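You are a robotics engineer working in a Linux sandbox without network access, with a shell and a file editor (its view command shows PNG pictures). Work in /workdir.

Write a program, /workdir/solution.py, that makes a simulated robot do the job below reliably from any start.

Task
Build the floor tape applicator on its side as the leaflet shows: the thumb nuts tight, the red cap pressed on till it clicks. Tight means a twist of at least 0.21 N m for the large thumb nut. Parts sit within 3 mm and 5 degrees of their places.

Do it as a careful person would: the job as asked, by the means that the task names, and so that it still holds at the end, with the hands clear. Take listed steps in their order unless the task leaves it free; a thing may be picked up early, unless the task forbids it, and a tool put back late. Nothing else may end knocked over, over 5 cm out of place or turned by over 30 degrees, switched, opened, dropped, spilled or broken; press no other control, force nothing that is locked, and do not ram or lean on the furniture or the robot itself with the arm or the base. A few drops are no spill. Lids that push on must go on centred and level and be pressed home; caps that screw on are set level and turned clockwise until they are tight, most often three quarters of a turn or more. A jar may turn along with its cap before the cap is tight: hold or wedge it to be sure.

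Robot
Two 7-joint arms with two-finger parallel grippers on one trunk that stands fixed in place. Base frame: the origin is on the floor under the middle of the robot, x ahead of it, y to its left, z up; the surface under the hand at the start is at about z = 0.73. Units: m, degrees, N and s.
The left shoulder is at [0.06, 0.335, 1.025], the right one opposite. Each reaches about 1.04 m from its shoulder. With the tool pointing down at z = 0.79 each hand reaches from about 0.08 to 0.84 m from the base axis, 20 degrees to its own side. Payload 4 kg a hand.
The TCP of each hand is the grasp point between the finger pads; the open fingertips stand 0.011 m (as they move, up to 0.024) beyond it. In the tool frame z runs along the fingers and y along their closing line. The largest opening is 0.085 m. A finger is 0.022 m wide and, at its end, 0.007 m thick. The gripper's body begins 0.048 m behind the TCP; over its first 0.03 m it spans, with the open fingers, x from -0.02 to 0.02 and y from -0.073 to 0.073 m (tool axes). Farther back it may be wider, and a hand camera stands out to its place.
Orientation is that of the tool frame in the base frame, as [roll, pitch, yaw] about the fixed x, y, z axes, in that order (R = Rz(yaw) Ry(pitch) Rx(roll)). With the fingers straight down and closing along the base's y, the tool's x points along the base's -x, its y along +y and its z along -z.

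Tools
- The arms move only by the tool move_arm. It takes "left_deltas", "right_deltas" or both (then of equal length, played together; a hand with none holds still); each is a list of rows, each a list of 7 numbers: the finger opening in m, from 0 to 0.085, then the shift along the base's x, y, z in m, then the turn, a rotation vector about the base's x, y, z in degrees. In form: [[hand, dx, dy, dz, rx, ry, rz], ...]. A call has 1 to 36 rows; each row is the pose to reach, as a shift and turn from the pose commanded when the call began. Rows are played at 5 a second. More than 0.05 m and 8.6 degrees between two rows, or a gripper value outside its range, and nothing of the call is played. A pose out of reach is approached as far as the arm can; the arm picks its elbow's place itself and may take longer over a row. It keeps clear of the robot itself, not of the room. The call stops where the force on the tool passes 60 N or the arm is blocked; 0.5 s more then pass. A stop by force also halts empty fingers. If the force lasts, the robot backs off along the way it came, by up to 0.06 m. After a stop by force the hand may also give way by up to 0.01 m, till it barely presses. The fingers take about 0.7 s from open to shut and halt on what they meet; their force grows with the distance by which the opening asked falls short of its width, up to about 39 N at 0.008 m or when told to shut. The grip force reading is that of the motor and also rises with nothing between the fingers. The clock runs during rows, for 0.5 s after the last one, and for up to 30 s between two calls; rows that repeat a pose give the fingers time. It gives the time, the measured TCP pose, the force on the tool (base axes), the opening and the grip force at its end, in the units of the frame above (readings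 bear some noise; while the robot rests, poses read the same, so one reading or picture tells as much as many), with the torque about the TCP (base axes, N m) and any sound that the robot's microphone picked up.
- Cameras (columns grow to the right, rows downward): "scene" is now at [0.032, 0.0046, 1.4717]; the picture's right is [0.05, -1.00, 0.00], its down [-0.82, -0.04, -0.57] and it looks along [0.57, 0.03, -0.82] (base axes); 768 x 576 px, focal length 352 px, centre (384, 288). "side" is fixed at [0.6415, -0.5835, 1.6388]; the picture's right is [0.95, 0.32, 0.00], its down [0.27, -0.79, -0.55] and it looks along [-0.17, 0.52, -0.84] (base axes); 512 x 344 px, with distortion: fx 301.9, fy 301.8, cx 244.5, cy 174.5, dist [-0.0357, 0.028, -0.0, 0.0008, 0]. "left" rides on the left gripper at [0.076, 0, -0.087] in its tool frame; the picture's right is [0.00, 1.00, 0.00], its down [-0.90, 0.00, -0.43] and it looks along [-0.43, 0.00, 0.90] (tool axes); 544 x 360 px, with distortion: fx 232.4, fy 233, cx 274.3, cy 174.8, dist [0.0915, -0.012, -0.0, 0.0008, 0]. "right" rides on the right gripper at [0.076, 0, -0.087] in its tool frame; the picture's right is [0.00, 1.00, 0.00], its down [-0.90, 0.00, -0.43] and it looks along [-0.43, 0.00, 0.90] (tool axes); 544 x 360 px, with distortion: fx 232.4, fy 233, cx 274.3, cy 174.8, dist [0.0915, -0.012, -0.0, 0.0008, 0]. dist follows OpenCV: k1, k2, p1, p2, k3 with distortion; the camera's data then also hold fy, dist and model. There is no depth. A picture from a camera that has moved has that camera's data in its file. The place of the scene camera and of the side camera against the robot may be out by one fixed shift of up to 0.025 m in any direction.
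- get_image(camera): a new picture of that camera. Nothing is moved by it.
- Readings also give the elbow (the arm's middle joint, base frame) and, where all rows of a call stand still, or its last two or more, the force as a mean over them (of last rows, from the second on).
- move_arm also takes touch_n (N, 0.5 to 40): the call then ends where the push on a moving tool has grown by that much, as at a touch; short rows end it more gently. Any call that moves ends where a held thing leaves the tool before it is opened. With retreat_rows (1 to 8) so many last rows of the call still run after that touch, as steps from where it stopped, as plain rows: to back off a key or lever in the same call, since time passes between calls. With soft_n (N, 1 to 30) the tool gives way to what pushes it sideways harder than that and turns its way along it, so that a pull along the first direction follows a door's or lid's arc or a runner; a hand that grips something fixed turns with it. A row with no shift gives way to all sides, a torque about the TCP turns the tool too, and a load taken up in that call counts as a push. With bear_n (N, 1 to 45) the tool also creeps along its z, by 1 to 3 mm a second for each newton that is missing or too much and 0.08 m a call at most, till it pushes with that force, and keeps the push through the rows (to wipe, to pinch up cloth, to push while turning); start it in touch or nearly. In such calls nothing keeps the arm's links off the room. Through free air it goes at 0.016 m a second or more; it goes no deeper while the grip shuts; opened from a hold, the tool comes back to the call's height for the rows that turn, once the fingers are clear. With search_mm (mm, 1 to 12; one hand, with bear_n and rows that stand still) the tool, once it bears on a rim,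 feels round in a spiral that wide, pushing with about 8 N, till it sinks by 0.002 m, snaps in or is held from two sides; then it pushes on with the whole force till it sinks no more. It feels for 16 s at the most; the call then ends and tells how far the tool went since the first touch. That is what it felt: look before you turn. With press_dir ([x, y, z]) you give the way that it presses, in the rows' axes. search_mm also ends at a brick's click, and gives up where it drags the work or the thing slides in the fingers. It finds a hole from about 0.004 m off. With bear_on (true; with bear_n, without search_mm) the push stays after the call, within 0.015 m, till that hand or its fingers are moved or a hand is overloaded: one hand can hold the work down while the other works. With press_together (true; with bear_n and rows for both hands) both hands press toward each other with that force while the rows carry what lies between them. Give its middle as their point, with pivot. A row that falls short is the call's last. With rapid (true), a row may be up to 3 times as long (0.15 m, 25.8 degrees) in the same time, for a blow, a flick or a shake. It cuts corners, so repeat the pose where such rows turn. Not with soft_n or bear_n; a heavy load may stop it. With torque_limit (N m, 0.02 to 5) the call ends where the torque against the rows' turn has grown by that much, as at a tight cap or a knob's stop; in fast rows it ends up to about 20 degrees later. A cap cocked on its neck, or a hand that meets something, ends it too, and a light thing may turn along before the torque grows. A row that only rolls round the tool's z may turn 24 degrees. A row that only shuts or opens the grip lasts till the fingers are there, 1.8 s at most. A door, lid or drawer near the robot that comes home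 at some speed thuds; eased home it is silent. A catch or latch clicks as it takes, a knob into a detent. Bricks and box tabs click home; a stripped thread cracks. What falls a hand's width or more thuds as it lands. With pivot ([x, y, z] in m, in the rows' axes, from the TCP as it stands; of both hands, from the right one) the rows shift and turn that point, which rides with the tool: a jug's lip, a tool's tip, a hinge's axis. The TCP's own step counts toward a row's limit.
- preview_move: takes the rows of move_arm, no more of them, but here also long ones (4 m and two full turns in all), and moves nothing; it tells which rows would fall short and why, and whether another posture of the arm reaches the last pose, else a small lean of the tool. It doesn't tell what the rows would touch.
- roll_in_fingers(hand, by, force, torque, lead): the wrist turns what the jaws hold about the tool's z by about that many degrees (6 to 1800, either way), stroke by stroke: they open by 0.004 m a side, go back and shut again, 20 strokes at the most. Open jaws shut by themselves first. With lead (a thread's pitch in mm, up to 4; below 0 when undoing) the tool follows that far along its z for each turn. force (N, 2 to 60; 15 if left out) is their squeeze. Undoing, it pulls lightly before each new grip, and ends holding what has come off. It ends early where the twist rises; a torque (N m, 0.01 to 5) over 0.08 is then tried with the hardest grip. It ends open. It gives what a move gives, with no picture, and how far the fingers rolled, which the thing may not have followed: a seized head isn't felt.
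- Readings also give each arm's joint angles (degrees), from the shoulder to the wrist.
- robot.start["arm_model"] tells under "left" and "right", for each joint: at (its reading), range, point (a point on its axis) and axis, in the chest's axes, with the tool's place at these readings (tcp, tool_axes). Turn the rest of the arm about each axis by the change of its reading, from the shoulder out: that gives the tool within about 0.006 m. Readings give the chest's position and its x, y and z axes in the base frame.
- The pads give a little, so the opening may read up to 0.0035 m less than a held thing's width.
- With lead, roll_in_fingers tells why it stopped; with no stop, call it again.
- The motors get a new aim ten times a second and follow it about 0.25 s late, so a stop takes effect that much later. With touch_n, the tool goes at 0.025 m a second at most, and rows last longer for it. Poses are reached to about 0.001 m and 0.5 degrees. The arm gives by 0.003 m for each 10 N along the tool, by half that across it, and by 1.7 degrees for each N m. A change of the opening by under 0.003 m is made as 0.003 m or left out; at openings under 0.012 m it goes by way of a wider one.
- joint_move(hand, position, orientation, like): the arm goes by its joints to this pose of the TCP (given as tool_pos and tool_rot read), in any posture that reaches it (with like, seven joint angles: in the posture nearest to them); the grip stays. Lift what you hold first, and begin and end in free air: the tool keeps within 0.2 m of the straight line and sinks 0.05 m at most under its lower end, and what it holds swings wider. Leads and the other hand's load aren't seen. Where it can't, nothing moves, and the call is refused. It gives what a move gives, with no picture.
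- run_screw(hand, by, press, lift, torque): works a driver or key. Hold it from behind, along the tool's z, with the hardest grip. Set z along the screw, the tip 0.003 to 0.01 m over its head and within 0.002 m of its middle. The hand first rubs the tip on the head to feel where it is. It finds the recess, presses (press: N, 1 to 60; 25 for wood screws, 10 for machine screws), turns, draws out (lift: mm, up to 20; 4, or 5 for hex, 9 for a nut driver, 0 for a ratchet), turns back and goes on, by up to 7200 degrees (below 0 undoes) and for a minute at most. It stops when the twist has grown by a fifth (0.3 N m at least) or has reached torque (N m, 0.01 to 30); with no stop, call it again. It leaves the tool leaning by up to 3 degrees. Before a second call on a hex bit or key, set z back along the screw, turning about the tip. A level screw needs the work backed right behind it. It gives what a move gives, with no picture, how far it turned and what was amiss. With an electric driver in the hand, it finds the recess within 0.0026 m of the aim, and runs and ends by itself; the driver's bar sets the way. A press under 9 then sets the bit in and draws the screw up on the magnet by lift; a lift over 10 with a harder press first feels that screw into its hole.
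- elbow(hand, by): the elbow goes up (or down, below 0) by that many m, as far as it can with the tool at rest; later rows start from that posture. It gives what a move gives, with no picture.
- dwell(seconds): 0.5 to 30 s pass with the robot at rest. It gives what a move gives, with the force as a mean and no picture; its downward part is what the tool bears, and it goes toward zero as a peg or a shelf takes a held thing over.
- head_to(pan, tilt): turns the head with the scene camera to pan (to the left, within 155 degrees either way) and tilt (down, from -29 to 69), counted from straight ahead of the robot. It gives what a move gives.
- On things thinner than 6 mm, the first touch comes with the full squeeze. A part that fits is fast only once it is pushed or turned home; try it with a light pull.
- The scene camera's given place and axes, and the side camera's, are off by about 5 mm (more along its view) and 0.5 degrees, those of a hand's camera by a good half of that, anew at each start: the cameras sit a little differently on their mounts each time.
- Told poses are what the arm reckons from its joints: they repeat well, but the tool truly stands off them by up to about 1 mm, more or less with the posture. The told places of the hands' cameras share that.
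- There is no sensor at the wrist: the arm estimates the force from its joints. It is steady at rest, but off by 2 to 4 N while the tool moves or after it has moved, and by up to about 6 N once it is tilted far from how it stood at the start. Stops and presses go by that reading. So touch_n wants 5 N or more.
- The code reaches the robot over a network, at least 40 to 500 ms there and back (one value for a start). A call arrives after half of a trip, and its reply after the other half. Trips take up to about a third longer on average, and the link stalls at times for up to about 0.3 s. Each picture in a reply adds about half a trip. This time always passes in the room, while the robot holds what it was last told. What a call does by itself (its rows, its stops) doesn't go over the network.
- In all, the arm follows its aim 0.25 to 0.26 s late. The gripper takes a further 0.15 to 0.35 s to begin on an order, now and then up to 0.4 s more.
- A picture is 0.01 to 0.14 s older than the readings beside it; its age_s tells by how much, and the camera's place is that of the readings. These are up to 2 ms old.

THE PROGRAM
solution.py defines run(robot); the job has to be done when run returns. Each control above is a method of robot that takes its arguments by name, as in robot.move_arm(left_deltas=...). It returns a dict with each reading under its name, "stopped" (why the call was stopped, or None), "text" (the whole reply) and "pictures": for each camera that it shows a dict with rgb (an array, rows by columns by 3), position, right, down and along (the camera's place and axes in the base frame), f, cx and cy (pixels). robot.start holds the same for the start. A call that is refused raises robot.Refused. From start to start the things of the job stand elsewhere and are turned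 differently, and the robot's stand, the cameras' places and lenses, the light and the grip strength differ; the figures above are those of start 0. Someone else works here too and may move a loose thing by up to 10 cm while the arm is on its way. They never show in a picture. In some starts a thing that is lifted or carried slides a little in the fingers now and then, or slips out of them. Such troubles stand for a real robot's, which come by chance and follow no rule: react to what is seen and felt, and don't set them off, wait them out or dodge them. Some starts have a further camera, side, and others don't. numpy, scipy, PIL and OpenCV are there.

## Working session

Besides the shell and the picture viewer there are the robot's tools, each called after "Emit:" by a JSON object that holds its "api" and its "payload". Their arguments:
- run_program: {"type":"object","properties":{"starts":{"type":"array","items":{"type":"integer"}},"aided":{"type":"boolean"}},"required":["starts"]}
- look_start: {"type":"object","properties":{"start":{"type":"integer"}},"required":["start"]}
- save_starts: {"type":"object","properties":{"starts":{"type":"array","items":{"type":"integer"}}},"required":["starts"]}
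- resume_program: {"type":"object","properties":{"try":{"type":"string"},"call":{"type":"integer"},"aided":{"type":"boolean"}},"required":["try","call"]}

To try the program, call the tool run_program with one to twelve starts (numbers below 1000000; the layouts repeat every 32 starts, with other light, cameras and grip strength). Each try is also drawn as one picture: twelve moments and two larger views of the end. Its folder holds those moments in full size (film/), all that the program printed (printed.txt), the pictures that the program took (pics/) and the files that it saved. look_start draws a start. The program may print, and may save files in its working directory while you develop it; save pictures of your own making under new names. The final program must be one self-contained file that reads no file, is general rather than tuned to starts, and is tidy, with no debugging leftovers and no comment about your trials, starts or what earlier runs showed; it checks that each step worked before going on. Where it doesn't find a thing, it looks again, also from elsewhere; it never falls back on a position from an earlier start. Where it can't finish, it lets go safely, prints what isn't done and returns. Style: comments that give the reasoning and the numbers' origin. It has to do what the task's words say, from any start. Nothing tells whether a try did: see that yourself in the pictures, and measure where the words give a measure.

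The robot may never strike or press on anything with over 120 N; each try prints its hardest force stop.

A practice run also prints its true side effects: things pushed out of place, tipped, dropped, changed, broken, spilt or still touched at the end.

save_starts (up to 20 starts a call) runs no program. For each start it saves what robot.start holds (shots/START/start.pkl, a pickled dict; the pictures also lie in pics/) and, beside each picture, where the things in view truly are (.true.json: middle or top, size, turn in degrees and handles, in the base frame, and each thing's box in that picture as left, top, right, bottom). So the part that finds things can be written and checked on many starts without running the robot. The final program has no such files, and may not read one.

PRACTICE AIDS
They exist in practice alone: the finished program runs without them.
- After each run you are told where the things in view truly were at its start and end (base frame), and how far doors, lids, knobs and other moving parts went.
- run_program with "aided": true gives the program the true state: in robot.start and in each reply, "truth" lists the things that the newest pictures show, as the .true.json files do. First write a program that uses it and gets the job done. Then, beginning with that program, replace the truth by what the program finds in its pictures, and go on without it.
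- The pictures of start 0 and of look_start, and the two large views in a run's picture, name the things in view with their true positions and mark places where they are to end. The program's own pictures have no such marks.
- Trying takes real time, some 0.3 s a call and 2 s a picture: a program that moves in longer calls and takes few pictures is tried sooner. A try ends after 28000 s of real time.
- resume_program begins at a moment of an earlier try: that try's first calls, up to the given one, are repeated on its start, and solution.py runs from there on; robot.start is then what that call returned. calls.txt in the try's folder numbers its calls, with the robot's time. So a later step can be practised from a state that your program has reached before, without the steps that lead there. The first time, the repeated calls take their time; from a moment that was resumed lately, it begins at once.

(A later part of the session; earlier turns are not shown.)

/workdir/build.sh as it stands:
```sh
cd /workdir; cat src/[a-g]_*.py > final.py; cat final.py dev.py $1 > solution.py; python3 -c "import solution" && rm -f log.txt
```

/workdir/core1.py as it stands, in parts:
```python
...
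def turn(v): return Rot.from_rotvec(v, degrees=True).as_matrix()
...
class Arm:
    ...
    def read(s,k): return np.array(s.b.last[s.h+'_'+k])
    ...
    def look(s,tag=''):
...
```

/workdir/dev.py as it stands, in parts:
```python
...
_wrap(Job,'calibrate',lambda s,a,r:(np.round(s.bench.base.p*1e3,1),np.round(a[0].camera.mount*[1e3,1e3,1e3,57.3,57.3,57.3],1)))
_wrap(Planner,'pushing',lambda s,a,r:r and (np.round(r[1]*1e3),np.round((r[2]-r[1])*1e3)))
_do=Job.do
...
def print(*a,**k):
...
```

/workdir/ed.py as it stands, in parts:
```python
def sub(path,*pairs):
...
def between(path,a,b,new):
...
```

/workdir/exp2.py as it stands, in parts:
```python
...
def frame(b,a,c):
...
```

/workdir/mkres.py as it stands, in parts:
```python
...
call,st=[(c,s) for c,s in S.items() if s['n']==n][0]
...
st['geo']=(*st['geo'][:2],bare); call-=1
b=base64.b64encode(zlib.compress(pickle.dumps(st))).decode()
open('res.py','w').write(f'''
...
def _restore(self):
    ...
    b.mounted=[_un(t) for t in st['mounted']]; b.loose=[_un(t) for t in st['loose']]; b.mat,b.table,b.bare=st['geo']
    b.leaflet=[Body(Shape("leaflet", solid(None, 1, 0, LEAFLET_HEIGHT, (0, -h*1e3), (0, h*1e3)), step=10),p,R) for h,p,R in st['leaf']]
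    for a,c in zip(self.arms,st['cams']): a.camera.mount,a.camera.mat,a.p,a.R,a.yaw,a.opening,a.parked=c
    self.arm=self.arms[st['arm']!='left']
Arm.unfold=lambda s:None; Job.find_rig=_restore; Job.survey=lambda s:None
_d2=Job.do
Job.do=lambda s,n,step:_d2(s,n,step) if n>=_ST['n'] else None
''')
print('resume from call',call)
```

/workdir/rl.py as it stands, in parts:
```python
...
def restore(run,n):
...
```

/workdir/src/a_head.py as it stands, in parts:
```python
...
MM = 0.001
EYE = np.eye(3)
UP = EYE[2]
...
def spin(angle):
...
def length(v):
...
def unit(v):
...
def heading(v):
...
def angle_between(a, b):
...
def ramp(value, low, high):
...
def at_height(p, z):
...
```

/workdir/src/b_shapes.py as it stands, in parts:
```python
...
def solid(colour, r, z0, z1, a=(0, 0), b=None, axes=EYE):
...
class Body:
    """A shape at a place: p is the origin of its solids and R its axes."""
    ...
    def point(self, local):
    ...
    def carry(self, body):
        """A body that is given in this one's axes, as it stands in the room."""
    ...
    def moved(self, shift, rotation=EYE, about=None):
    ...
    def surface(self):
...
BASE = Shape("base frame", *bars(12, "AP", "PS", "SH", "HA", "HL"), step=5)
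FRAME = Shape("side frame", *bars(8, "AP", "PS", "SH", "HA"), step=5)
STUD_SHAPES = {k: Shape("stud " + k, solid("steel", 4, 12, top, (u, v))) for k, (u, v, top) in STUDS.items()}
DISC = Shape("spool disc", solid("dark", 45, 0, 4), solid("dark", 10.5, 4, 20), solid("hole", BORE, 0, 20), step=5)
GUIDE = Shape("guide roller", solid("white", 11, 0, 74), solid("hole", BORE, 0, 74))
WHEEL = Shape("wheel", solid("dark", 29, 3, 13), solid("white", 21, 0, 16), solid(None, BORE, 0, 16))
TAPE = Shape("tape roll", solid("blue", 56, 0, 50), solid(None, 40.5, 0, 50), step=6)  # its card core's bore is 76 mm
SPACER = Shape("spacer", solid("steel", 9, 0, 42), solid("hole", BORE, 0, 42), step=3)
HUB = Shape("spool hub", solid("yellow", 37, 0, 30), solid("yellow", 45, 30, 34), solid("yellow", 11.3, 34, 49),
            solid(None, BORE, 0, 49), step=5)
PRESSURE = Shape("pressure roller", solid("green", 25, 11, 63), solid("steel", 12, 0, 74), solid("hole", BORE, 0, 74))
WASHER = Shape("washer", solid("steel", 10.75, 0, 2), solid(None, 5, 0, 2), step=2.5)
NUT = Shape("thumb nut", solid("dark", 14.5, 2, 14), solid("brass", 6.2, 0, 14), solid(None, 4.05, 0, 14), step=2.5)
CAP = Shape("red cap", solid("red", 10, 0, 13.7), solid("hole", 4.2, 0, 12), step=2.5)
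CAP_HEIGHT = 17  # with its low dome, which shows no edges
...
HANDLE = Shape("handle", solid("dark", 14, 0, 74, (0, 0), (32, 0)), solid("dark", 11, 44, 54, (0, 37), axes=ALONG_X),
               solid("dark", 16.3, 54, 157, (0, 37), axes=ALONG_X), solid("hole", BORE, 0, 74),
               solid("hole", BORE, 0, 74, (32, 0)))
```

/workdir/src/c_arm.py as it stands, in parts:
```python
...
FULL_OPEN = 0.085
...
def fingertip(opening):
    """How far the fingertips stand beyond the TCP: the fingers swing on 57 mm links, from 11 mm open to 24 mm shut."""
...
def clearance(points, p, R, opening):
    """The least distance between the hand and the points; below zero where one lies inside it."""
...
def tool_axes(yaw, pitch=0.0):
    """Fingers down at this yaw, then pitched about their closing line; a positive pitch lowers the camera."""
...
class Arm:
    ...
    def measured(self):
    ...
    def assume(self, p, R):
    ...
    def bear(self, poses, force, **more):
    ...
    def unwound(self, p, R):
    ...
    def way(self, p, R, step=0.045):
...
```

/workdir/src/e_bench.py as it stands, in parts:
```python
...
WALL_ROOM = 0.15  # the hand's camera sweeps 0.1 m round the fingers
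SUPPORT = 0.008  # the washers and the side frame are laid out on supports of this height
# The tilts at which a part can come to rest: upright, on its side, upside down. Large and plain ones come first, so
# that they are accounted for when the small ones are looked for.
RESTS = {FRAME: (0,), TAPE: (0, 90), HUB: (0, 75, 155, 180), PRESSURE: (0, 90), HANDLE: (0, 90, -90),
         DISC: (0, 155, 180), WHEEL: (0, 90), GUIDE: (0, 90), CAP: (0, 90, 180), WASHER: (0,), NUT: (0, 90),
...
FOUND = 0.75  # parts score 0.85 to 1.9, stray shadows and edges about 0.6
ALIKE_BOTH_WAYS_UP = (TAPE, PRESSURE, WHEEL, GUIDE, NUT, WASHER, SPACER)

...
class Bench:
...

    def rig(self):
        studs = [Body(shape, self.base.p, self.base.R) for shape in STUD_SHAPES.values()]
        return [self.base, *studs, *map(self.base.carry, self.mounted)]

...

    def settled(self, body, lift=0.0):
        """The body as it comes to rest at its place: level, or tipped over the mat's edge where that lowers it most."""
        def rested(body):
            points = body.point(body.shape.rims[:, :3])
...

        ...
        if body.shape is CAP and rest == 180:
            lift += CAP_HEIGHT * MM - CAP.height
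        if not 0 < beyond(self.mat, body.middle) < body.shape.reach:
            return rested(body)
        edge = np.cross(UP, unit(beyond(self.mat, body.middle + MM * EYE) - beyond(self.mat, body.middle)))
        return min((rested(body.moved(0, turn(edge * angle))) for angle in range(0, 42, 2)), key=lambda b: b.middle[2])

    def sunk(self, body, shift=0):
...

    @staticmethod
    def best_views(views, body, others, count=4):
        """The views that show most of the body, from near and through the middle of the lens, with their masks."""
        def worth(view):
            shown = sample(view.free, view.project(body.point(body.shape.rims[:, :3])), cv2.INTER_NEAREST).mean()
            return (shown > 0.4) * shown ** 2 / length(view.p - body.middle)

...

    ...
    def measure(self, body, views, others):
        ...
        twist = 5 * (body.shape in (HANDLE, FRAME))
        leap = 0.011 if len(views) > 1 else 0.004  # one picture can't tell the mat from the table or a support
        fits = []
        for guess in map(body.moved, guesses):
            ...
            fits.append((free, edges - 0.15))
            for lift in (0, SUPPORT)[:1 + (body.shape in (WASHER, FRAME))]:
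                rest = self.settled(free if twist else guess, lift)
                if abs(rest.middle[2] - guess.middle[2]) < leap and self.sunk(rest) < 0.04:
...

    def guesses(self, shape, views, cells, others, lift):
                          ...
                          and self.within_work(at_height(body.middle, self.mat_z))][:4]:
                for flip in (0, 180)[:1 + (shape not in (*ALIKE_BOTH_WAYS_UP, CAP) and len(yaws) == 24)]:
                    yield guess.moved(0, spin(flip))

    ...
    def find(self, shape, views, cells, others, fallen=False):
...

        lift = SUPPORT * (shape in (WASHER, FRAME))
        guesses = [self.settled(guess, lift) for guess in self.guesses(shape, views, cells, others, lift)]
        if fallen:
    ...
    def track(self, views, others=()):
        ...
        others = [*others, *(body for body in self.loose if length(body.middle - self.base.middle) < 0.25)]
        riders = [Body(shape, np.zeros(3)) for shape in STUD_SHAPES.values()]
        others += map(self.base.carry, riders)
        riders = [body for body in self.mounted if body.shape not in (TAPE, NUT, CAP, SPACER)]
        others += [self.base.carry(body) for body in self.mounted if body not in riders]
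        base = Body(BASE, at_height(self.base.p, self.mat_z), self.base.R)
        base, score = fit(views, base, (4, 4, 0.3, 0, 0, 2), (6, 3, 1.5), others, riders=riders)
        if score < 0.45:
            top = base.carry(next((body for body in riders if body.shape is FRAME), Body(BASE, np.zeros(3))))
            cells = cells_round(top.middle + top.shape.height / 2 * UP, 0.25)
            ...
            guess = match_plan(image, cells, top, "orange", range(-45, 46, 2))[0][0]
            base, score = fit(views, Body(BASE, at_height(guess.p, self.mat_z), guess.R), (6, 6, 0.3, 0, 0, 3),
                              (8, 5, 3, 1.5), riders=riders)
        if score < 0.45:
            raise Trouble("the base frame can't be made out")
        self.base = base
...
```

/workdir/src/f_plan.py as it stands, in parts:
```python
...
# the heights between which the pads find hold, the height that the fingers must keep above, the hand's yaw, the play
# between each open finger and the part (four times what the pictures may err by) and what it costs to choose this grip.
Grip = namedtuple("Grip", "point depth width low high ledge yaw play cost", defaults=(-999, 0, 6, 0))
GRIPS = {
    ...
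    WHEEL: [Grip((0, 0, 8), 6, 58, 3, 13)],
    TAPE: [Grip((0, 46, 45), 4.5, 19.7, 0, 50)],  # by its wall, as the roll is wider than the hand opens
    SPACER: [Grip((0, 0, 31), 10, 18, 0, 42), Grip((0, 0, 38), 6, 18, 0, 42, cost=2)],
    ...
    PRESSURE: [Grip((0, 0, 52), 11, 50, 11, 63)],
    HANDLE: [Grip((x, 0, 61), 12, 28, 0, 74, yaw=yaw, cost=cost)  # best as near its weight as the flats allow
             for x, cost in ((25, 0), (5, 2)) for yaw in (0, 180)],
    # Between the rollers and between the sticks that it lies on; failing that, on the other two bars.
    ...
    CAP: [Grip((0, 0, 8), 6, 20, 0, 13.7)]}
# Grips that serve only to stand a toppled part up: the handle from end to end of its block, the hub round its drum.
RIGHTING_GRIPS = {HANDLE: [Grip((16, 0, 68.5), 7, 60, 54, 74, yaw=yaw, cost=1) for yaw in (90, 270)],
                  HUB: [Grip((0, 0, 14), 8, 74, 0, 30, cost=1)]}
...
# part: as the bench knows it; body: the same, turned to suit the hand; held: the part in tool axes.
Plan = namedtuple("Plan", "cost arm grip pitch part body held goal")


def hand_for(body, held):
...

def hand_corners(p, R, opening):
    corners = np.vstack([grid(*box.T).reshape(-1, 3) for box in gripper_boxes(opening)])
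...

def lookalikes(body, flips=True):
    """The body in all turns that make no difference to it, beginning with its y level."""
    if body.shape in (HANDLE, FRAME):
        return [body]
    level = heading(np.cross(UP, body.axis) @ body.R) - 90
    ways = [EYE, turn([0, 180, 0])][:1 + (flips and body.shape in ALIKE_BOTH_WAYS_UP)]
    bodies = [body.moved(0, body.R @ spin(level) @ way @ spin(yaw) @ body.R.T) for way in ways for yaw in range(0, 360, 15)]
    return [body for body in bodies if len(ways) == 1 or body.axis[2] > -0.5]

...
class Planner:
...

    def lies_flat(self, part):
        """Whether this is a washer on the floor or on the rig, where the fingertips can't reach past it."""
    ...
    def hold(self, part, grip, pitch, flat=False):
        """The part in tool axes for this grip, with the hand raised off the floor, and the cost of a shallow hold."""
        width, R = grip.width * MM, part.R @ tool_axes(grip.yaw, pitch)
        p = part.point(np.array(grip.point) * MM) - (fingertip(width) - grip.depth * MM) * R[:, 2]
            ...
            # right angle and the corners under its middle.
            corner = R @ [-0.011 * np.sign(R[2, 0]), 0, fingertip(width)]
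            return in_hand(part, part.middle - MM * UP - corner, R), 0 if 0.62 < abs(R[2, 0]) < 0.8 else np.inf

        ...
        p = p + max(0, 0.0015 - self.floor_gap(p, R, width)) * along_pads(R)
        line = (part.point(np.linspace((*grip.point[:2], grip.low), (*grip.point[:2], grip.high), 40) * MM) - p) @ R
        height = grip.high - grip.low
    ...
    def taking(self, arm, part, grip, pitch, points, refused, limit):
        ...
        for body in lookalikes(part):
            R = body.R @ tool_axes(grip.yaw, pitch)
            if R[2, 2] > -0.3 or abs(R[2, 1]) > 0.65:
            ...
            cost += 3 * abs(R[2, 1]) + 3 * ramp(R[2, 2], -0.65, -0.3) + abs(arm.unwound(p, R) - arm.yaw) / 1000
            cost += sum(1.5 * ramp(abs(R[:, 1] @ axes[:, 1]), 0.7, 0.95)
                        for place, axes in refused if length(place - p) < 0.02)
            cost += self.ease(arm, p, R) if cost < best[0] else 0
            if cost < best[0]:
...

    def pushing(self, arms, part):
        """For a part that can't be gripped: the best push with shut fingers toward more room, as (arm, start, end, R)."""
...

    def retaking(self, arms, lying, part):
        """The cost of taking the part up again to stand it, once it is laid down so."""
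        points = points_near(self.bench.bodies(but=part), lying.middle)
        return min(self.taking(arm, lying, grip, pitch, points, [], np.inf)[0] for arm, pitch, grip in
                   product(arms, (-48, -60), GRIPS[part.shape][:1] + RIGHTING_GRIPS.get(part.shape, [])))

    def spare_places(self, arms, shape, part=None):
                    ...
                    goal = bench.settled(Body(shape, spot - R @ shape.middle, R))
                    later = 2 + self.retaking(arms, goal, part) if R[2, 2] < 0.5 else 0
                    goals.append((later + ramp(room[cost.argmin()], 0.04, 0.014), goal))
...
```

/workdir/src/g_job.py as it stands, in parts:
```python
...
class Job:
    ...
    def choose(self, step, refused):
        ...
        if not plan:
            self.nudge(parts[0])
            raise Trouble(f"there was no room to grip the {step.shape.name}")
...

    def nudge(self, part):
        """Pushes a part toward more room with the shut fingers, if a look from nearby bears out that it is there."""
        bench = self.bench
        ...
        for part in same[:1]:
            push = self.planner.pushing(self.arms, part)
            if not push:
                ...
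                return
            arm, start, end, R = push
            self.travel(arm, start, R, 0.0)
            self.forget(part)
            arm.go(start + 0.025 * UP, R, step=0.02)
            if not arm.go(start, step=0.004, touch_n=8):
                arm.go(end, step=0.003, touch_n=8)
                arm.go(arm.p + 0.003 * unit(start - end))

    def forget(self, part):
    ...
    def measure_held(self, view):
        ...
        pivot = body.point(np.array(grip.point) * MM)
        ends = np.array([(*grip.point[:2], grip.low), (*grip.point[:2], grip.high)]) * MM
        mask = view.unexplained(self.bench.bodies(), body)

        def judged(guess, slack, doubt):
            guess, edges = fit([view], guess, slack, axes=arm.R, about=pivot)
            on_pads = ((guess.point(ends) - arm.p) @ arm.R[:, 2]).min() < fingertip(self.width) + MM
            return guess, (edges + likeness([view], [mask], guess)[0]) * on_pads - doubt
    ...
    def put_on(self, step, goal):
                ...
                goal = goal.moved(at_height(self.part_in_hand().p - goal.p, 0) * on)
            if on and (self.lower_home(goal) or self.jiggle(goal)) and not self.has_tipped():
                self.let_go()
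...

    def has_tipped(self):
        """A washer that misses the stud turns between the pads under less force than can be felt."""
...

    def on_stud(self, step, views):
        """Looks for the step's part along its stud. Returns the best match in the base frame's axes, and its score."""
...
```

```bash
cd /workdir && cp -r src src_027 && cat > x.py <<'E'
from ed import *
# ---- bench
sub('e_bench.py',
'''SUPPORT = 0.008  # the washers and the side frame are laid out on supports of this height
''','''SUPPORTS = {WASHER: 0.008, FRAME: 0.008, HANDLE: 0.0}  # how far the supports that these are laid out on raise them
HANDLE_SAG = 11  # without its support the handle tips till the end of its grip is on the floor
''',
'''    def settled(self, body, lift=0.0):
        """The body as it comes to rest at its place: level, or tipped over the mat's edge where that lowers it most."""
''','''    def settled(self, body, supported=False):
        """The body as it comes to rest at its place: level, or tipped over the mat's edge where that lowers it most."""
        lift = SUPPORTS[body.shape] if supported else 0.0

''',
'''            lift += CAP_HEIGHT * MM - CAP.height
''','''            lift += CAP_HEIGHT * MM - CAP.height
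        if body.shape is HANDLE:
            along = body.R[:, 0]
            sag = 90 + HANDLE_SAG * (rest != 90 and not supported) - angle_between(along, UP)
            body = body.moved(0, turn(unit(np.cross(UP, along)) * sag))
''',
'''ALIKE_BOTH_WAYS_UP = (TAPE, PRESSURE, WHEEL, GUIDE, NUT, WASHER, SPACER)''','''ALIKE_BOTH_WAYS_UP = (TAPE, PRESSURE, HANDLE, WHEEL, GUIDE, NUT, WASHER, SPACER)''',
'''HANDLE: (0, 90, -90)''','''HANDLE: (0, 90)''',
'''        leap = 0.011 if len(views) > 1 else 0.004  # one picture can't tell the mat from the table or a support
''','''        # One picture can't tell whether a small part lies on the mat, on the table or on a support.
        leap = 0.011 if len(views) > 1 or twist else 0.004
''',
'''            for lift in (0, SUPPORT)[:1 + (body.shape in (WASHER, FRAME))]:
                rest = self.settled(free if twist else guess, lift)''','''            for supported in {False, body.shape in SUPPORTS}:
                rest = self.settled(free if twist else guess, supported)''',
'''        lift = SUPPORT * (shape in (WASHER, FRAME))
        guesses = [self.settled(guess, lift) for guess in self.guesses(shape, views, cells, others, lift)]''',
'''        guesses = [self.settled(guess, shape in SUPPORTS)
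                   for guess in self.guesses(shape, views, cells, others, SUPPORTS.get(shape, 0))]''',
'''                for flip in (0, 180)[:1 + (shape not in (*ALIKE_BOTH_WAYS_UP, CAP) and len(yaws) == 24)]:''',
'''                for flip in (0, 180)[:1 + (shape in (HANDLE, HUB, DISC) and len(yaws) > 1)]:''',
'''        riders = [Body(shape, np.zeros(3)) for shape in STUD_SHAPES.values()]
        others += map(self.base.carry, riders)
        riders = [body for body in self.mounted if body.shape not in (TAPE, NUT, CAP, SPACER)]
        others += [self.base.carry(body) for body in self.mounted if body not in riders]
''','''        # Only parts that sit without play and show clear edges are measured with the base frame.
        riders = [body for body in self.mounted if body.shape not in (TAPE, HANDLE, NUT, CAP, SPACER)]
        others += self.studs() + [self.base.carry(body) for body in self.mounted if body not in riders]
''',
'''    def rig(self):
        studs = [Body(shape, self.base.p, self.base.R) for shape in STUD_SHAPES.values()]
        return [self.base, *studs, *map(self.base.carry, self.mounted)]''','''    def studs(self):
        return [Body(shape, self.base.p, self.base.R) for shape in STUD_SHAPES.values()]

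    def rig(self):
        return [self.base, *self.studs(), *map(self.base.carry, self.mounted)]''',
'''        if score < 0.45:
            top = base.carry(''','''        if score < 0.45:  # in its true place it scores 0.5 to 0.95
            top = base.carry(''',
'''            base, score = fit(views, Body(BASE, at_height(guess.p, self.mat_z), guess.R), (6, 6, 0.3, 0, 0, 3),
                              (8, 5, 3, 1.5), riders=riders)
        if score < 0.45:
''','''            anew = fit(views, Body(BASE, at_height(guess.p, self.mat_z), guess.R), (6, 6, 0.3, 0, 0, 3), (8, 5, 3, 1.5),
                       riders=riders)
            base, score = max((base, score), anew, key=lambda result: result[1])
        if score < (0.3 if length(base.middle - self.base.middle) < 0.003 else 0.4):
''')
# ---- plan
sub('f_plan.py',
'''# between each open finger and the part (four times what the pictures may err by) and what it costs to choose this grip.
Grip = namedtuple("Grip", "point depth width low high ledge yaw play cost", defaults=(-999, 0, 6, 0))''',
'''# between each open finger and the part (four times what the pictures may err by), what it costs to choose this grip,
# and by how much all this is rolled about the part's x.
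Grip = namedtuple("Grip", "point depth width low high ledge yaw play cost roll", defaults=(-999, 0, 6, 0, 0))''',
'''Grip((0, 46, 45), 4.5, 19.7, 0, 50)''','''Grip((0, 46, 41), 9.5, 19.7, 0, 50)''',
'''    HANDLE: [Grip((x, 0, 61), 12, 28, 0, 74, yaw=yaw, cost=cost)  # best as near its weight as the flats allow
             for x, cost in ((25, 0), (5, 2)) for yaw in (0, 180)],''',
'''    # Best as near its weight as the flats allow, and with its grip out of the camera's way.
    HANDLE: [Grip((x, 0, 61), 12, 28, 0, 74, yaw=yaw, cost=cost + yaw / 120)
             for x, cost in ((25, 0), (5, 2)) for yaw in (0, 180)],''',
'''# Grips that serve only to stand a toppled part up: the handle from end to end of its block, the hub round its drum.
RIGHTING_GRIPS = {HANDLE: [Grip((16, 0, 68.5), 7, 60, 54, 74, yaw=yaw, cost=1) for yaw in (90, 270)],''',
'''# Grips only for a toppled part: the handle from end to end of its block or by its grip, the hub round its drum.
RIGHTING_GRIPS = {HANDLE: [Grip((16, 0, 68.5), 7, 60, 54, 74, yaw=yaw, cost=1) for yaw in (90, 270)]
                  + [Grip((x, 0, 37), 10, 32.6, 27, 47, yaw=yaw, cost=x / 80, roll=roll)
                     for x in (68, 95) for yaw in (0, 180) for roll in (-90, 0, 90)],''',
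'''    if body.shape in (HANDLE, FRAME):
        return [body]
    level = heading(np.cross(UP, body.axis) @ body.R) - 90
    ways = [EYE, turn([0, 180, 0])][:1 + (flips and body.shape in ALIKE_BOTH_WAYS_UP)]
    bodies = [body.moved(0, body.R @ spin(level) @ way @ spin(yaw) @ body.R.T) for way in ways for yaw in range(0, 360, 15)]
''','''    ways = [EYE, turn([180, 0, 0])][:1 + (flips and body.shape in ALIKE_BOTH_WAYS_UP)]
    level, yaws = heading(np.cross(UP, body.axis) @ body.R) - 90, range(0, 360, 15)
    if body.shape in (HANDLE, FRAME):
        level, yaws = 0, [0]
    bodies = [body.moved(0, body.R @ spin(level) @ way @ spin(yaw) @ body.R.T) for way in ways for yaw in yaws]
''',
'''def hand_corners(p, R, opening):''','''def grip_axes(grip, pitch):
    return turn([grip.roll, 0, 0]) @ tool_axes(grip.yaw, pitch)


def grip_line(grip):
    """Points in the part's axes, midway between the places where the pads can find hold."""
    heights = np.linspace(grip.low, grip.high, 40) - grip.point[2]
    return (grip.point + heights[:, None] * turn([grip.roll, 0, 0])[:, 2]) * MM


def hand_corners(p, R, opening):''',
'''part.R @ tool_axes(grip.yaw, pitch)''','''part.R @ grip_axes(grip, pitch)''',
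'''body.R @ tool_axes(grip.yaw, pitch)''','''body.R @ grip_axes(grip, pitch)''',
'''part.point(np.linspace((*grip.point[:2], grip.low), (*grip.point[:2], grip.high), 40) * MM)''','''part.point(grip_line(grip))''',
'''        return min(self.taking(arm, lying, grip, pitch, points, [], np.inf)[0] for arm, pitch, grip in
                   product(arms, (-48, -60), GRIPS[part.shape][:1] + RIGHTING_GRIPS.get(part.shape, [])))''',
'''        grips = GRIPS[part.shape] + RIGHTING_GRIPS.get(part.shape, [])
        return min(self.taking(arm, lying, grip, pitch, points, [], np.inf)[0]
                   for arm, pitch, grip in product(arms, (-48, -60), grips) if not grip.roll)''',
'''later = 2 + self.retaking''','''later = 4 + self.retaking''')
between('f_plan.py','    def pushing(','    def retaking(','''    def shifts_to_room(self, part, points):
        """The straight ways along the floor that are open to a part, with costs that fall with the room it gains."""
        bench, own, plan, sunk = self.bench, part.surface()[::5], cKDTree(points[:, :2]), self.bench.sunk(part)
        for angle in range(0, 360, 20):
            for far in np.arange(0.01, 0.095, 0.01):
                shift = far * spin(angle)[:, 0]
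                if not bench.within_work(part.middle + 1.5 * shift) or bench.sunk(part, shift) > sunk + 0.02:
                    break
                gaps = np.minimum(plan.query((own + shift)[:, :2])[0], 0.07)
                if far > 0.015:
                    yield 10 - 70 * (gaps.min() + gaps.mean()) + 10 * far, shift

    def pushing(self, arms, part, refused):
        """For a part that can't be gripped: the best way to slide it toward more room with the shut fingers.

        They push it from behind or, where they can't get behind it, bear on its top and drag it.
        """
        own, points = part.surface(), points_near(self.bench.bodies(but=part), part.middle, 0.4)
        low, top = own[:, 2].min(), own[:, 2].max()
        best = Push(np.inf, *[None] * 5)
        for cost, shift in sorted(self.shifts_to_room(part, points), key=lambda way: way[0]):
            for drags, pitch, yaw in product((False, True), (0, -25, 25, -45), (0, 90, 180, 270)):
                R = tool_axes(heading(shift) + yaw, pitch)
                start = at_height(part.middle, low + min(0.004, (top - low) / 2)) - lowest_corner(R, 0)
                ease, arm = min(((self.ease(arm, start, R), arm) for arm in arms), key=lambda pair: pair[0])
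                total = cost + ease + abs(pitch) / 40 + 1.5 * drags + self.tried(start, R, refused)
                if total < best.cost and (drags or top - low > 0.005):
                    while clearance(own, start, R, 0) < (0 if drags else 0.003):
                        start = start + MM * (UP if drags else -unit(shift))
                    total += max(self.room(points, start + share * shift, R, 0) for share in np.linspace(0, 1, 5))
                    best = min(best, Push(total, arm, start, start + shift, R, drags), key=lambda push: push.cost)
        return best if best.arm else None

''')
sub('f_plan.py',
'''Plan = namedtuple("Plan", "cost arm grip pitch part body held goal")
''','''Plan = namedtuple("Plan", "cost arm grip pitch part body held goal")
Push = namedtuple("Push", "cost arm start end R drags")
''',
'''            corner = R @ [-0.011 * np.sign(R[2, 0]), 0, fingertip(width)]
            return in_hand(part, part.middle - MM * UP - corner, R), 0 if''','''            p = part.middle - MM * UP - lowest_corner(R, width)
            return in_hand(part, p, R), 0 if''',
'''def lookalikes(''','''def lowest_corner(R, opening):
    """From the TCP to the point midway between the pads' lowest corners, or between their ends if these are level."""
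    return R @ [-0.011 * np.sign(round(R[2, 0], 1)), 0, fingertip(opening)]


def lookalikes(''',
'''            cost += sum(1.5 * ramp(abs(R[:, 1] @ axes[:, 1]), 0.7, 0.95)
                        for place, axes in refused if length(place - p) < 0.02)
''','''            cost += self.tried(p, R, refused)
''',
'''    def lies_flat(self, part):''','''    @staticmethod
    def tried(p, R, refused):
        """The cost of a pose for being like those that have failed."""
        return sum(1.5 * ramp(abs(R[:, 1] @ axes[:, 1]), 0.7, 0.95) for place, axes in refused if length(place - p) < 0.03)

    def lies_flat(self, part):''')
# ---- job
sub('g_job.py',
'''            self.nudge(parts[0])''','''            self.nudge(parts[0], refused)''',
'''    def nudge(self, part):
        """Pushes a part''','''    def nudge(self, part, refused):
        """Slides a part''',
'''self.planner.pushing(self.arms, part)''','''self.planner.pushing(self.arms, part, refused)''',
'''            arm, start, end, R = push
            self.travel(arm, start, R, 0.0)
            self.forget(part)
            arm.go(start + 0.025 * UP, R, step=0.02)
            if not arm.go(start, step=0.004, touch_n=8):
                arm.go(end, step=0.003, touch_n=8)
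                arm.go(arm.p + 0.003 * unit(start - end))
''','''            _, arm, start, end, R, drags = push
            self.travel(arm, start, R, 0.0)
            self.forget(part)
            refused.append((start, R))
            arm.go(start + 0.03 * UP, R, step=0.02)
            touched = arm.go(start, step=0.004, touch_n=8)
            if drags:
                arm.bear([(arm.p, R)] * 8 + arm.way(arm.p + end - start, R, 0.004), 8)
            elif not touched:
                arm.go(end, step=0.004, touch_n=12)
                arm.go(arm.p + 0.003 * unit(start - end))
''',
'''        ends = np.array([(*grip.point[:2], grip.low), (*grip.point[:2], grip.high)]) * MM
''','''''',
'''guess.point(ends)''','''guess.point(grip_line(grip))''',
'''            if on and (self.lower_home(goal) or self.jiggle(goal)) and not self.has_tipped():''',
'''            if on and self.slide_down(goal, tip):''')
between('g_job.py','    def has_tipped(','    def on_stud(','''    def slide_down(self, goal, tip):
        """Takes the part down its stud, freeing it as long as that gains ground. Returns whether to let go of it."""
        home = self.lower_home(goal)
        if goal.shape is WASHER:
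            # One that misses the stud turns between the pads under less force than can be felt. On the stud its hole
            # lets it tilt by 31 degrees at most, and if it binds there it slides down once it is let go.
            before, sunk = self.held, goal.p[2] + tip - self.part_in_hand().p[2]
            self.measure_held(self.arm.look())
            tilt, self.held = angle_between(self.held.axis, before.axis), before
            return sunk > 0.005 and tilt < 36
        height = np.inf
        while not home and self.arm.p[2] < height - 0.004:
            height = self.arm.p[2]
            self.jiggle(goal)
            goal = goal.moved(at_height(self.part_in_hand().p - goal.p, 0))
            home = self.lower_home(goal)
        return home

    def jiggle(self, goal):
        """Circles by 1 mm under a light push. The handle is turned to and fro too, for its second hole to find the pin."""
        arm, rows = self.arm, []
        for angle in range(0, 721, 40):
            about = spin(3.5 * np.sin(np.radians(angle / 2)) * (goal.shape is HANDLE))
            circle = (spin(angle)[:, 0] - EYE[0] * (angle % 720 == 0)) * MM
            rows.append((goal.p + about @ (arm.p - goal.p) + circle, about @ arm.R))
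        arm.bear(rows, 8)

''')
E
python3 x.py && ./build.sh && python3 - <<'E'
s=open('/workdir/mkres.py').read()
s=s.replace("b=base64","""import os
if os.environ.get('MID'):   # MID="call x,y of the picked part's old place  x,y where it was lost"
    c,old,at=os.environ['MID'].split(); call=int(c); import numpy as np
    st['loose'].pop(int(np.argmin([np.linalg.norm(t[1][:2]*1e3-eval(old)) for t in st['loose']]))); st['lost']=np.array([*eval(at),800])/1e3
b=base64""",1).replace("solid(None, 1","solid('white', 1")
s=s.replace("    self.arm=self.arms[st['arm']!='left']\n","""    self.arm=self.arms[st['arm']!='left']
    if 'lost' in st:
        for a in self.arms:
            a.assume(*a.measured()); a.yaw=a.unwound(a.p,a.R); g=float(a.read('finger_gap')); a.opening=0.0 if g<0.003 else min(g,FULL_OPEN); a.parked=length(a.p-a.rest_pose()[0])<0.02
        self.arm=min(self.arms,key=lambda a:a.parked); self.lost_at=st['lost']
""")
open('/workdir/mkres.py','w').write(s)
s=open('/workdir/rl.py').read()
open('/workdir/rl.py','w').write(s)
s=open('/workdir/dev.py').read()
s=s.replace("r and (np.round(r[1]*1e3),np.round((r[2]-r[1])*1e3)))","r and (round(r.cost,1),r.drags,np.round(r.start*1e3),np.round((r.end-r.start)*1e3),np.round(r.R[2],2)))")
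open('/workdir/dev.py','w').write(s)
E
cat > t44.py <<'E'
from t37 import *
def trial(run,n,body,old,base=None):
    b,V,D=restore(run,n); b.loose.pop(int(np.argmin([length(x.p[:2]*1e3-old) for x in b.loose]))); b.loose.append(body); shape=body.shape
    P=Planner(b); A=mkarms(b,run); goal=b.base.carry(seat_of(STEPS[n])).moved(FREE_TRAVEL.get(shape,0)*UP); print(run,shape.name,b.sunk(body))
    for name,goals in (('direct',lambda:[(0,goal)]),('spare',lambda:P.spare_places(A,shape,body))):
        t0=time.time(); pl=P.plan(A,[body],goals(),[],more_grips=RIGHTING_GRIPS.get(shape,[])*(name=='spare')); print('  ',name,pl and (round(pl.cost,2),pl.arm.name,pl.pitch,pl.grip.point,pl.grip.roll,pl.grip.depth,pl.grip.play,pl.goal.axis),f'{time.time()-t0:.1f}s')
    t0=time.time(); r=P.pushing(A,body,[]); print('   push',r and (round(r.cost,1),r.drags,np.round(r.start*1e3),np.round((r.end-r.start)*1e3),np.round(r.R[2],2)),f'{time.time()-t0:.1f}s')
def at(shape,mid,R=EYE): return Body(shape,np.array(mid)*MM-R@shape.middle,R)
if __name__=='__main__':
    trial('027_start7',7,at(HANDLE,(586.5,180,759),spin(30)@turn([80,0,0])),(623,435))
    trial('027_start12',12,at(WASHER,(656.5,38.1,741.8)),(573,-88))
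    trial('027_start15',14,at(NUT,(458,69,754),turn([0,33,0])),(610,-51))
    trial('025_start6',4,at(SPACER,(557.8,27.1,756),spin(60)@turn([0,69,0])),(700,200))
    b,V,D=restore('027_start5',3); P=Planner(b); A=mkarms(b,''); pl=P.plan(A,[x for x in b.loose if x.shape is TAPE],[(0,b.base.carry(seat_of(STEPS[3])))],[]); print(pl.cost,pl.grip,P.release_height(pl.goal,pl.held,0.0197))
E
OMP_NUM_THREADS=1 python3 t44.py
```

```text
027_start7 handle 0.0219526285384171
   direct None 0.1s
   spare (np.float64(6.81), 'left', 0, (95, 0, 37), -90, 10, 6, array([-0., -1., -0.])) 7.6s
   push (np.float64(4.5), True, array([586., 180., 800.]), array([45., 78.,  0.]), array([ 0.,  0., -1.])) 9.3s
027_start12 washer 0.0
   direct None 0.8s
   spare None 0.8s
   push (np.float64(2.6), True, array([656.,  38., 768.]), array([56., 21.,  0.]), array([ 0.,  0., -1.])) 1.8s
027_start15 thumb nut 0.0
   direct None 9.2s
   spare None 9.2s
   push None 20.4s
025_start6 spacer 0.0
   direct None 4.3s
   spare None 5.9s
   push (np.float64(12.7), True, array([558.,  27., 793.]), array([-20.,   0.,   0.]), array([ 0.,  0., -1.])) 8.3s
2.111342599833383 Grip(point=(0, 46, 41), depth=6.5, width=19.7, low=0, high=50, ledge=-999, yaw=0, play=6, cost=0, roll=0) 0.011552505396610535
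```

```bash
cd /workdir && ls && wc -l src/*.py && cat build.sh && cat src/a_head.py
```

```text
ba0.py
build.sh
core1.py
dev.py
drop.py
ed.py
exp1.py
exp2.py
exp3.py
exp4.py
exp5.py
exp6.py
exp7.py
final.py
k0.py
lc.sh
lg.sh
lib.py
lib0.py
lib_old.py
ll.sh
meas.py
mkres.py
mont.py
pics
res.py
rl.py
runs
shots
solution.py
src
src_025
src_027
start0
stop.py
t1.py
t10.py
t11.py
t12.py
t13.py
t14.py
t15.py
t16.py
t17.py
t17o.py
t18.py
t19.py
t2.py
t20.py
t21.py
t22.py
t23.py
t24.py
t25.py
t26.py
t27.py
t28.py
t29.py
t3.py
t30.py
t31.py
t32.py
t33.py
t34.py
t35.py
t36.py
t37.py
t38.py
t39.py
t4.py
t40.py
t41.py
t42.py
t43.py
t44.py
t5.py
t6.py
tmp_e.py
tr.py
v
vis0.py
x.py
    74 src/a_head.py
   177 src/b_shapes.py
   208 src/c_arm.py
   294 src/d_view.py
   288 src/e_bench.py
   309 src/f_plan.py
   638 src/g_job.py
  1988 total
cd /workdir; cat src/[a-g]_*.py > final.py; cat final.py dev.py $1 > solution.py; python3 -c "import solution" && rm -f log.txt
"""Builds the floor tape applicator as its leaflet shows.

The hand cameras are calibrated on the base frame and survey the table. Each part is then found by fitting its shape to
the pictures, gripped where the fingers have room, measured again in the fingers above its stud, felt onto the stud and
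checked in a last picture. Lengths are in metres (tables in millimetres), angles in degrees, forces in newtons.
"""
from collections import namedtuple
from itertools import product

import cv2
import numpy as np
from scipy import ndimage
from scipy.optimize import least_squares
from scipy.spatial import cKDTree
from scipy.spatial.transform import Rotation

MM = 0.001
EYE = np.eye(3)
UP = EYE[2]
DOWN = np.diag([-1.0, 1.0, -1.0])  # tool axes with the fingers down and the camera toward the robot: yaw 0


class Trouble(Exception):
    """Something went otherwise than planned; the step is begun again from a fresh look."""


class Lost(Exception):
    """The job can't go on."""


def turn(vector):
    return Rotation.from_rotvec(vector, degrees=True).as_matrix()


def turn_vector(matrix):
    return Rotation.from_matrix(matrix).as_rotvec(degrees=True)


def spin(angle):
    return turn(angle * UP)


def length(v):
    return np.linalg.norm(v, axis=-1)


def unit(v):
    return v / np.maximum(length(v), 1e-12)[..., None]


def heading(v):
    return np.degrees(np.arctan2(v[1], v[0]))


def angle_between(a, b):
    return np.degrees(np.arctan2(length(np.cross(a, b)), a @ b))


def swing(a, b):
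    """The rotation vector of the shortest turn from direction a to direction b."""
    return unit(np.cross(a, b)) * angle_between(a, b)


def ramp(value, low, high):
    return np.clip((value - low) / (high - low), 0, 1)


def at_height(p, z):
    return np.array([p[0], p[1], z])


def grid(*axes):
    return np.stack(np.meshgrid(*axes, indexing="ij"), -1)
```

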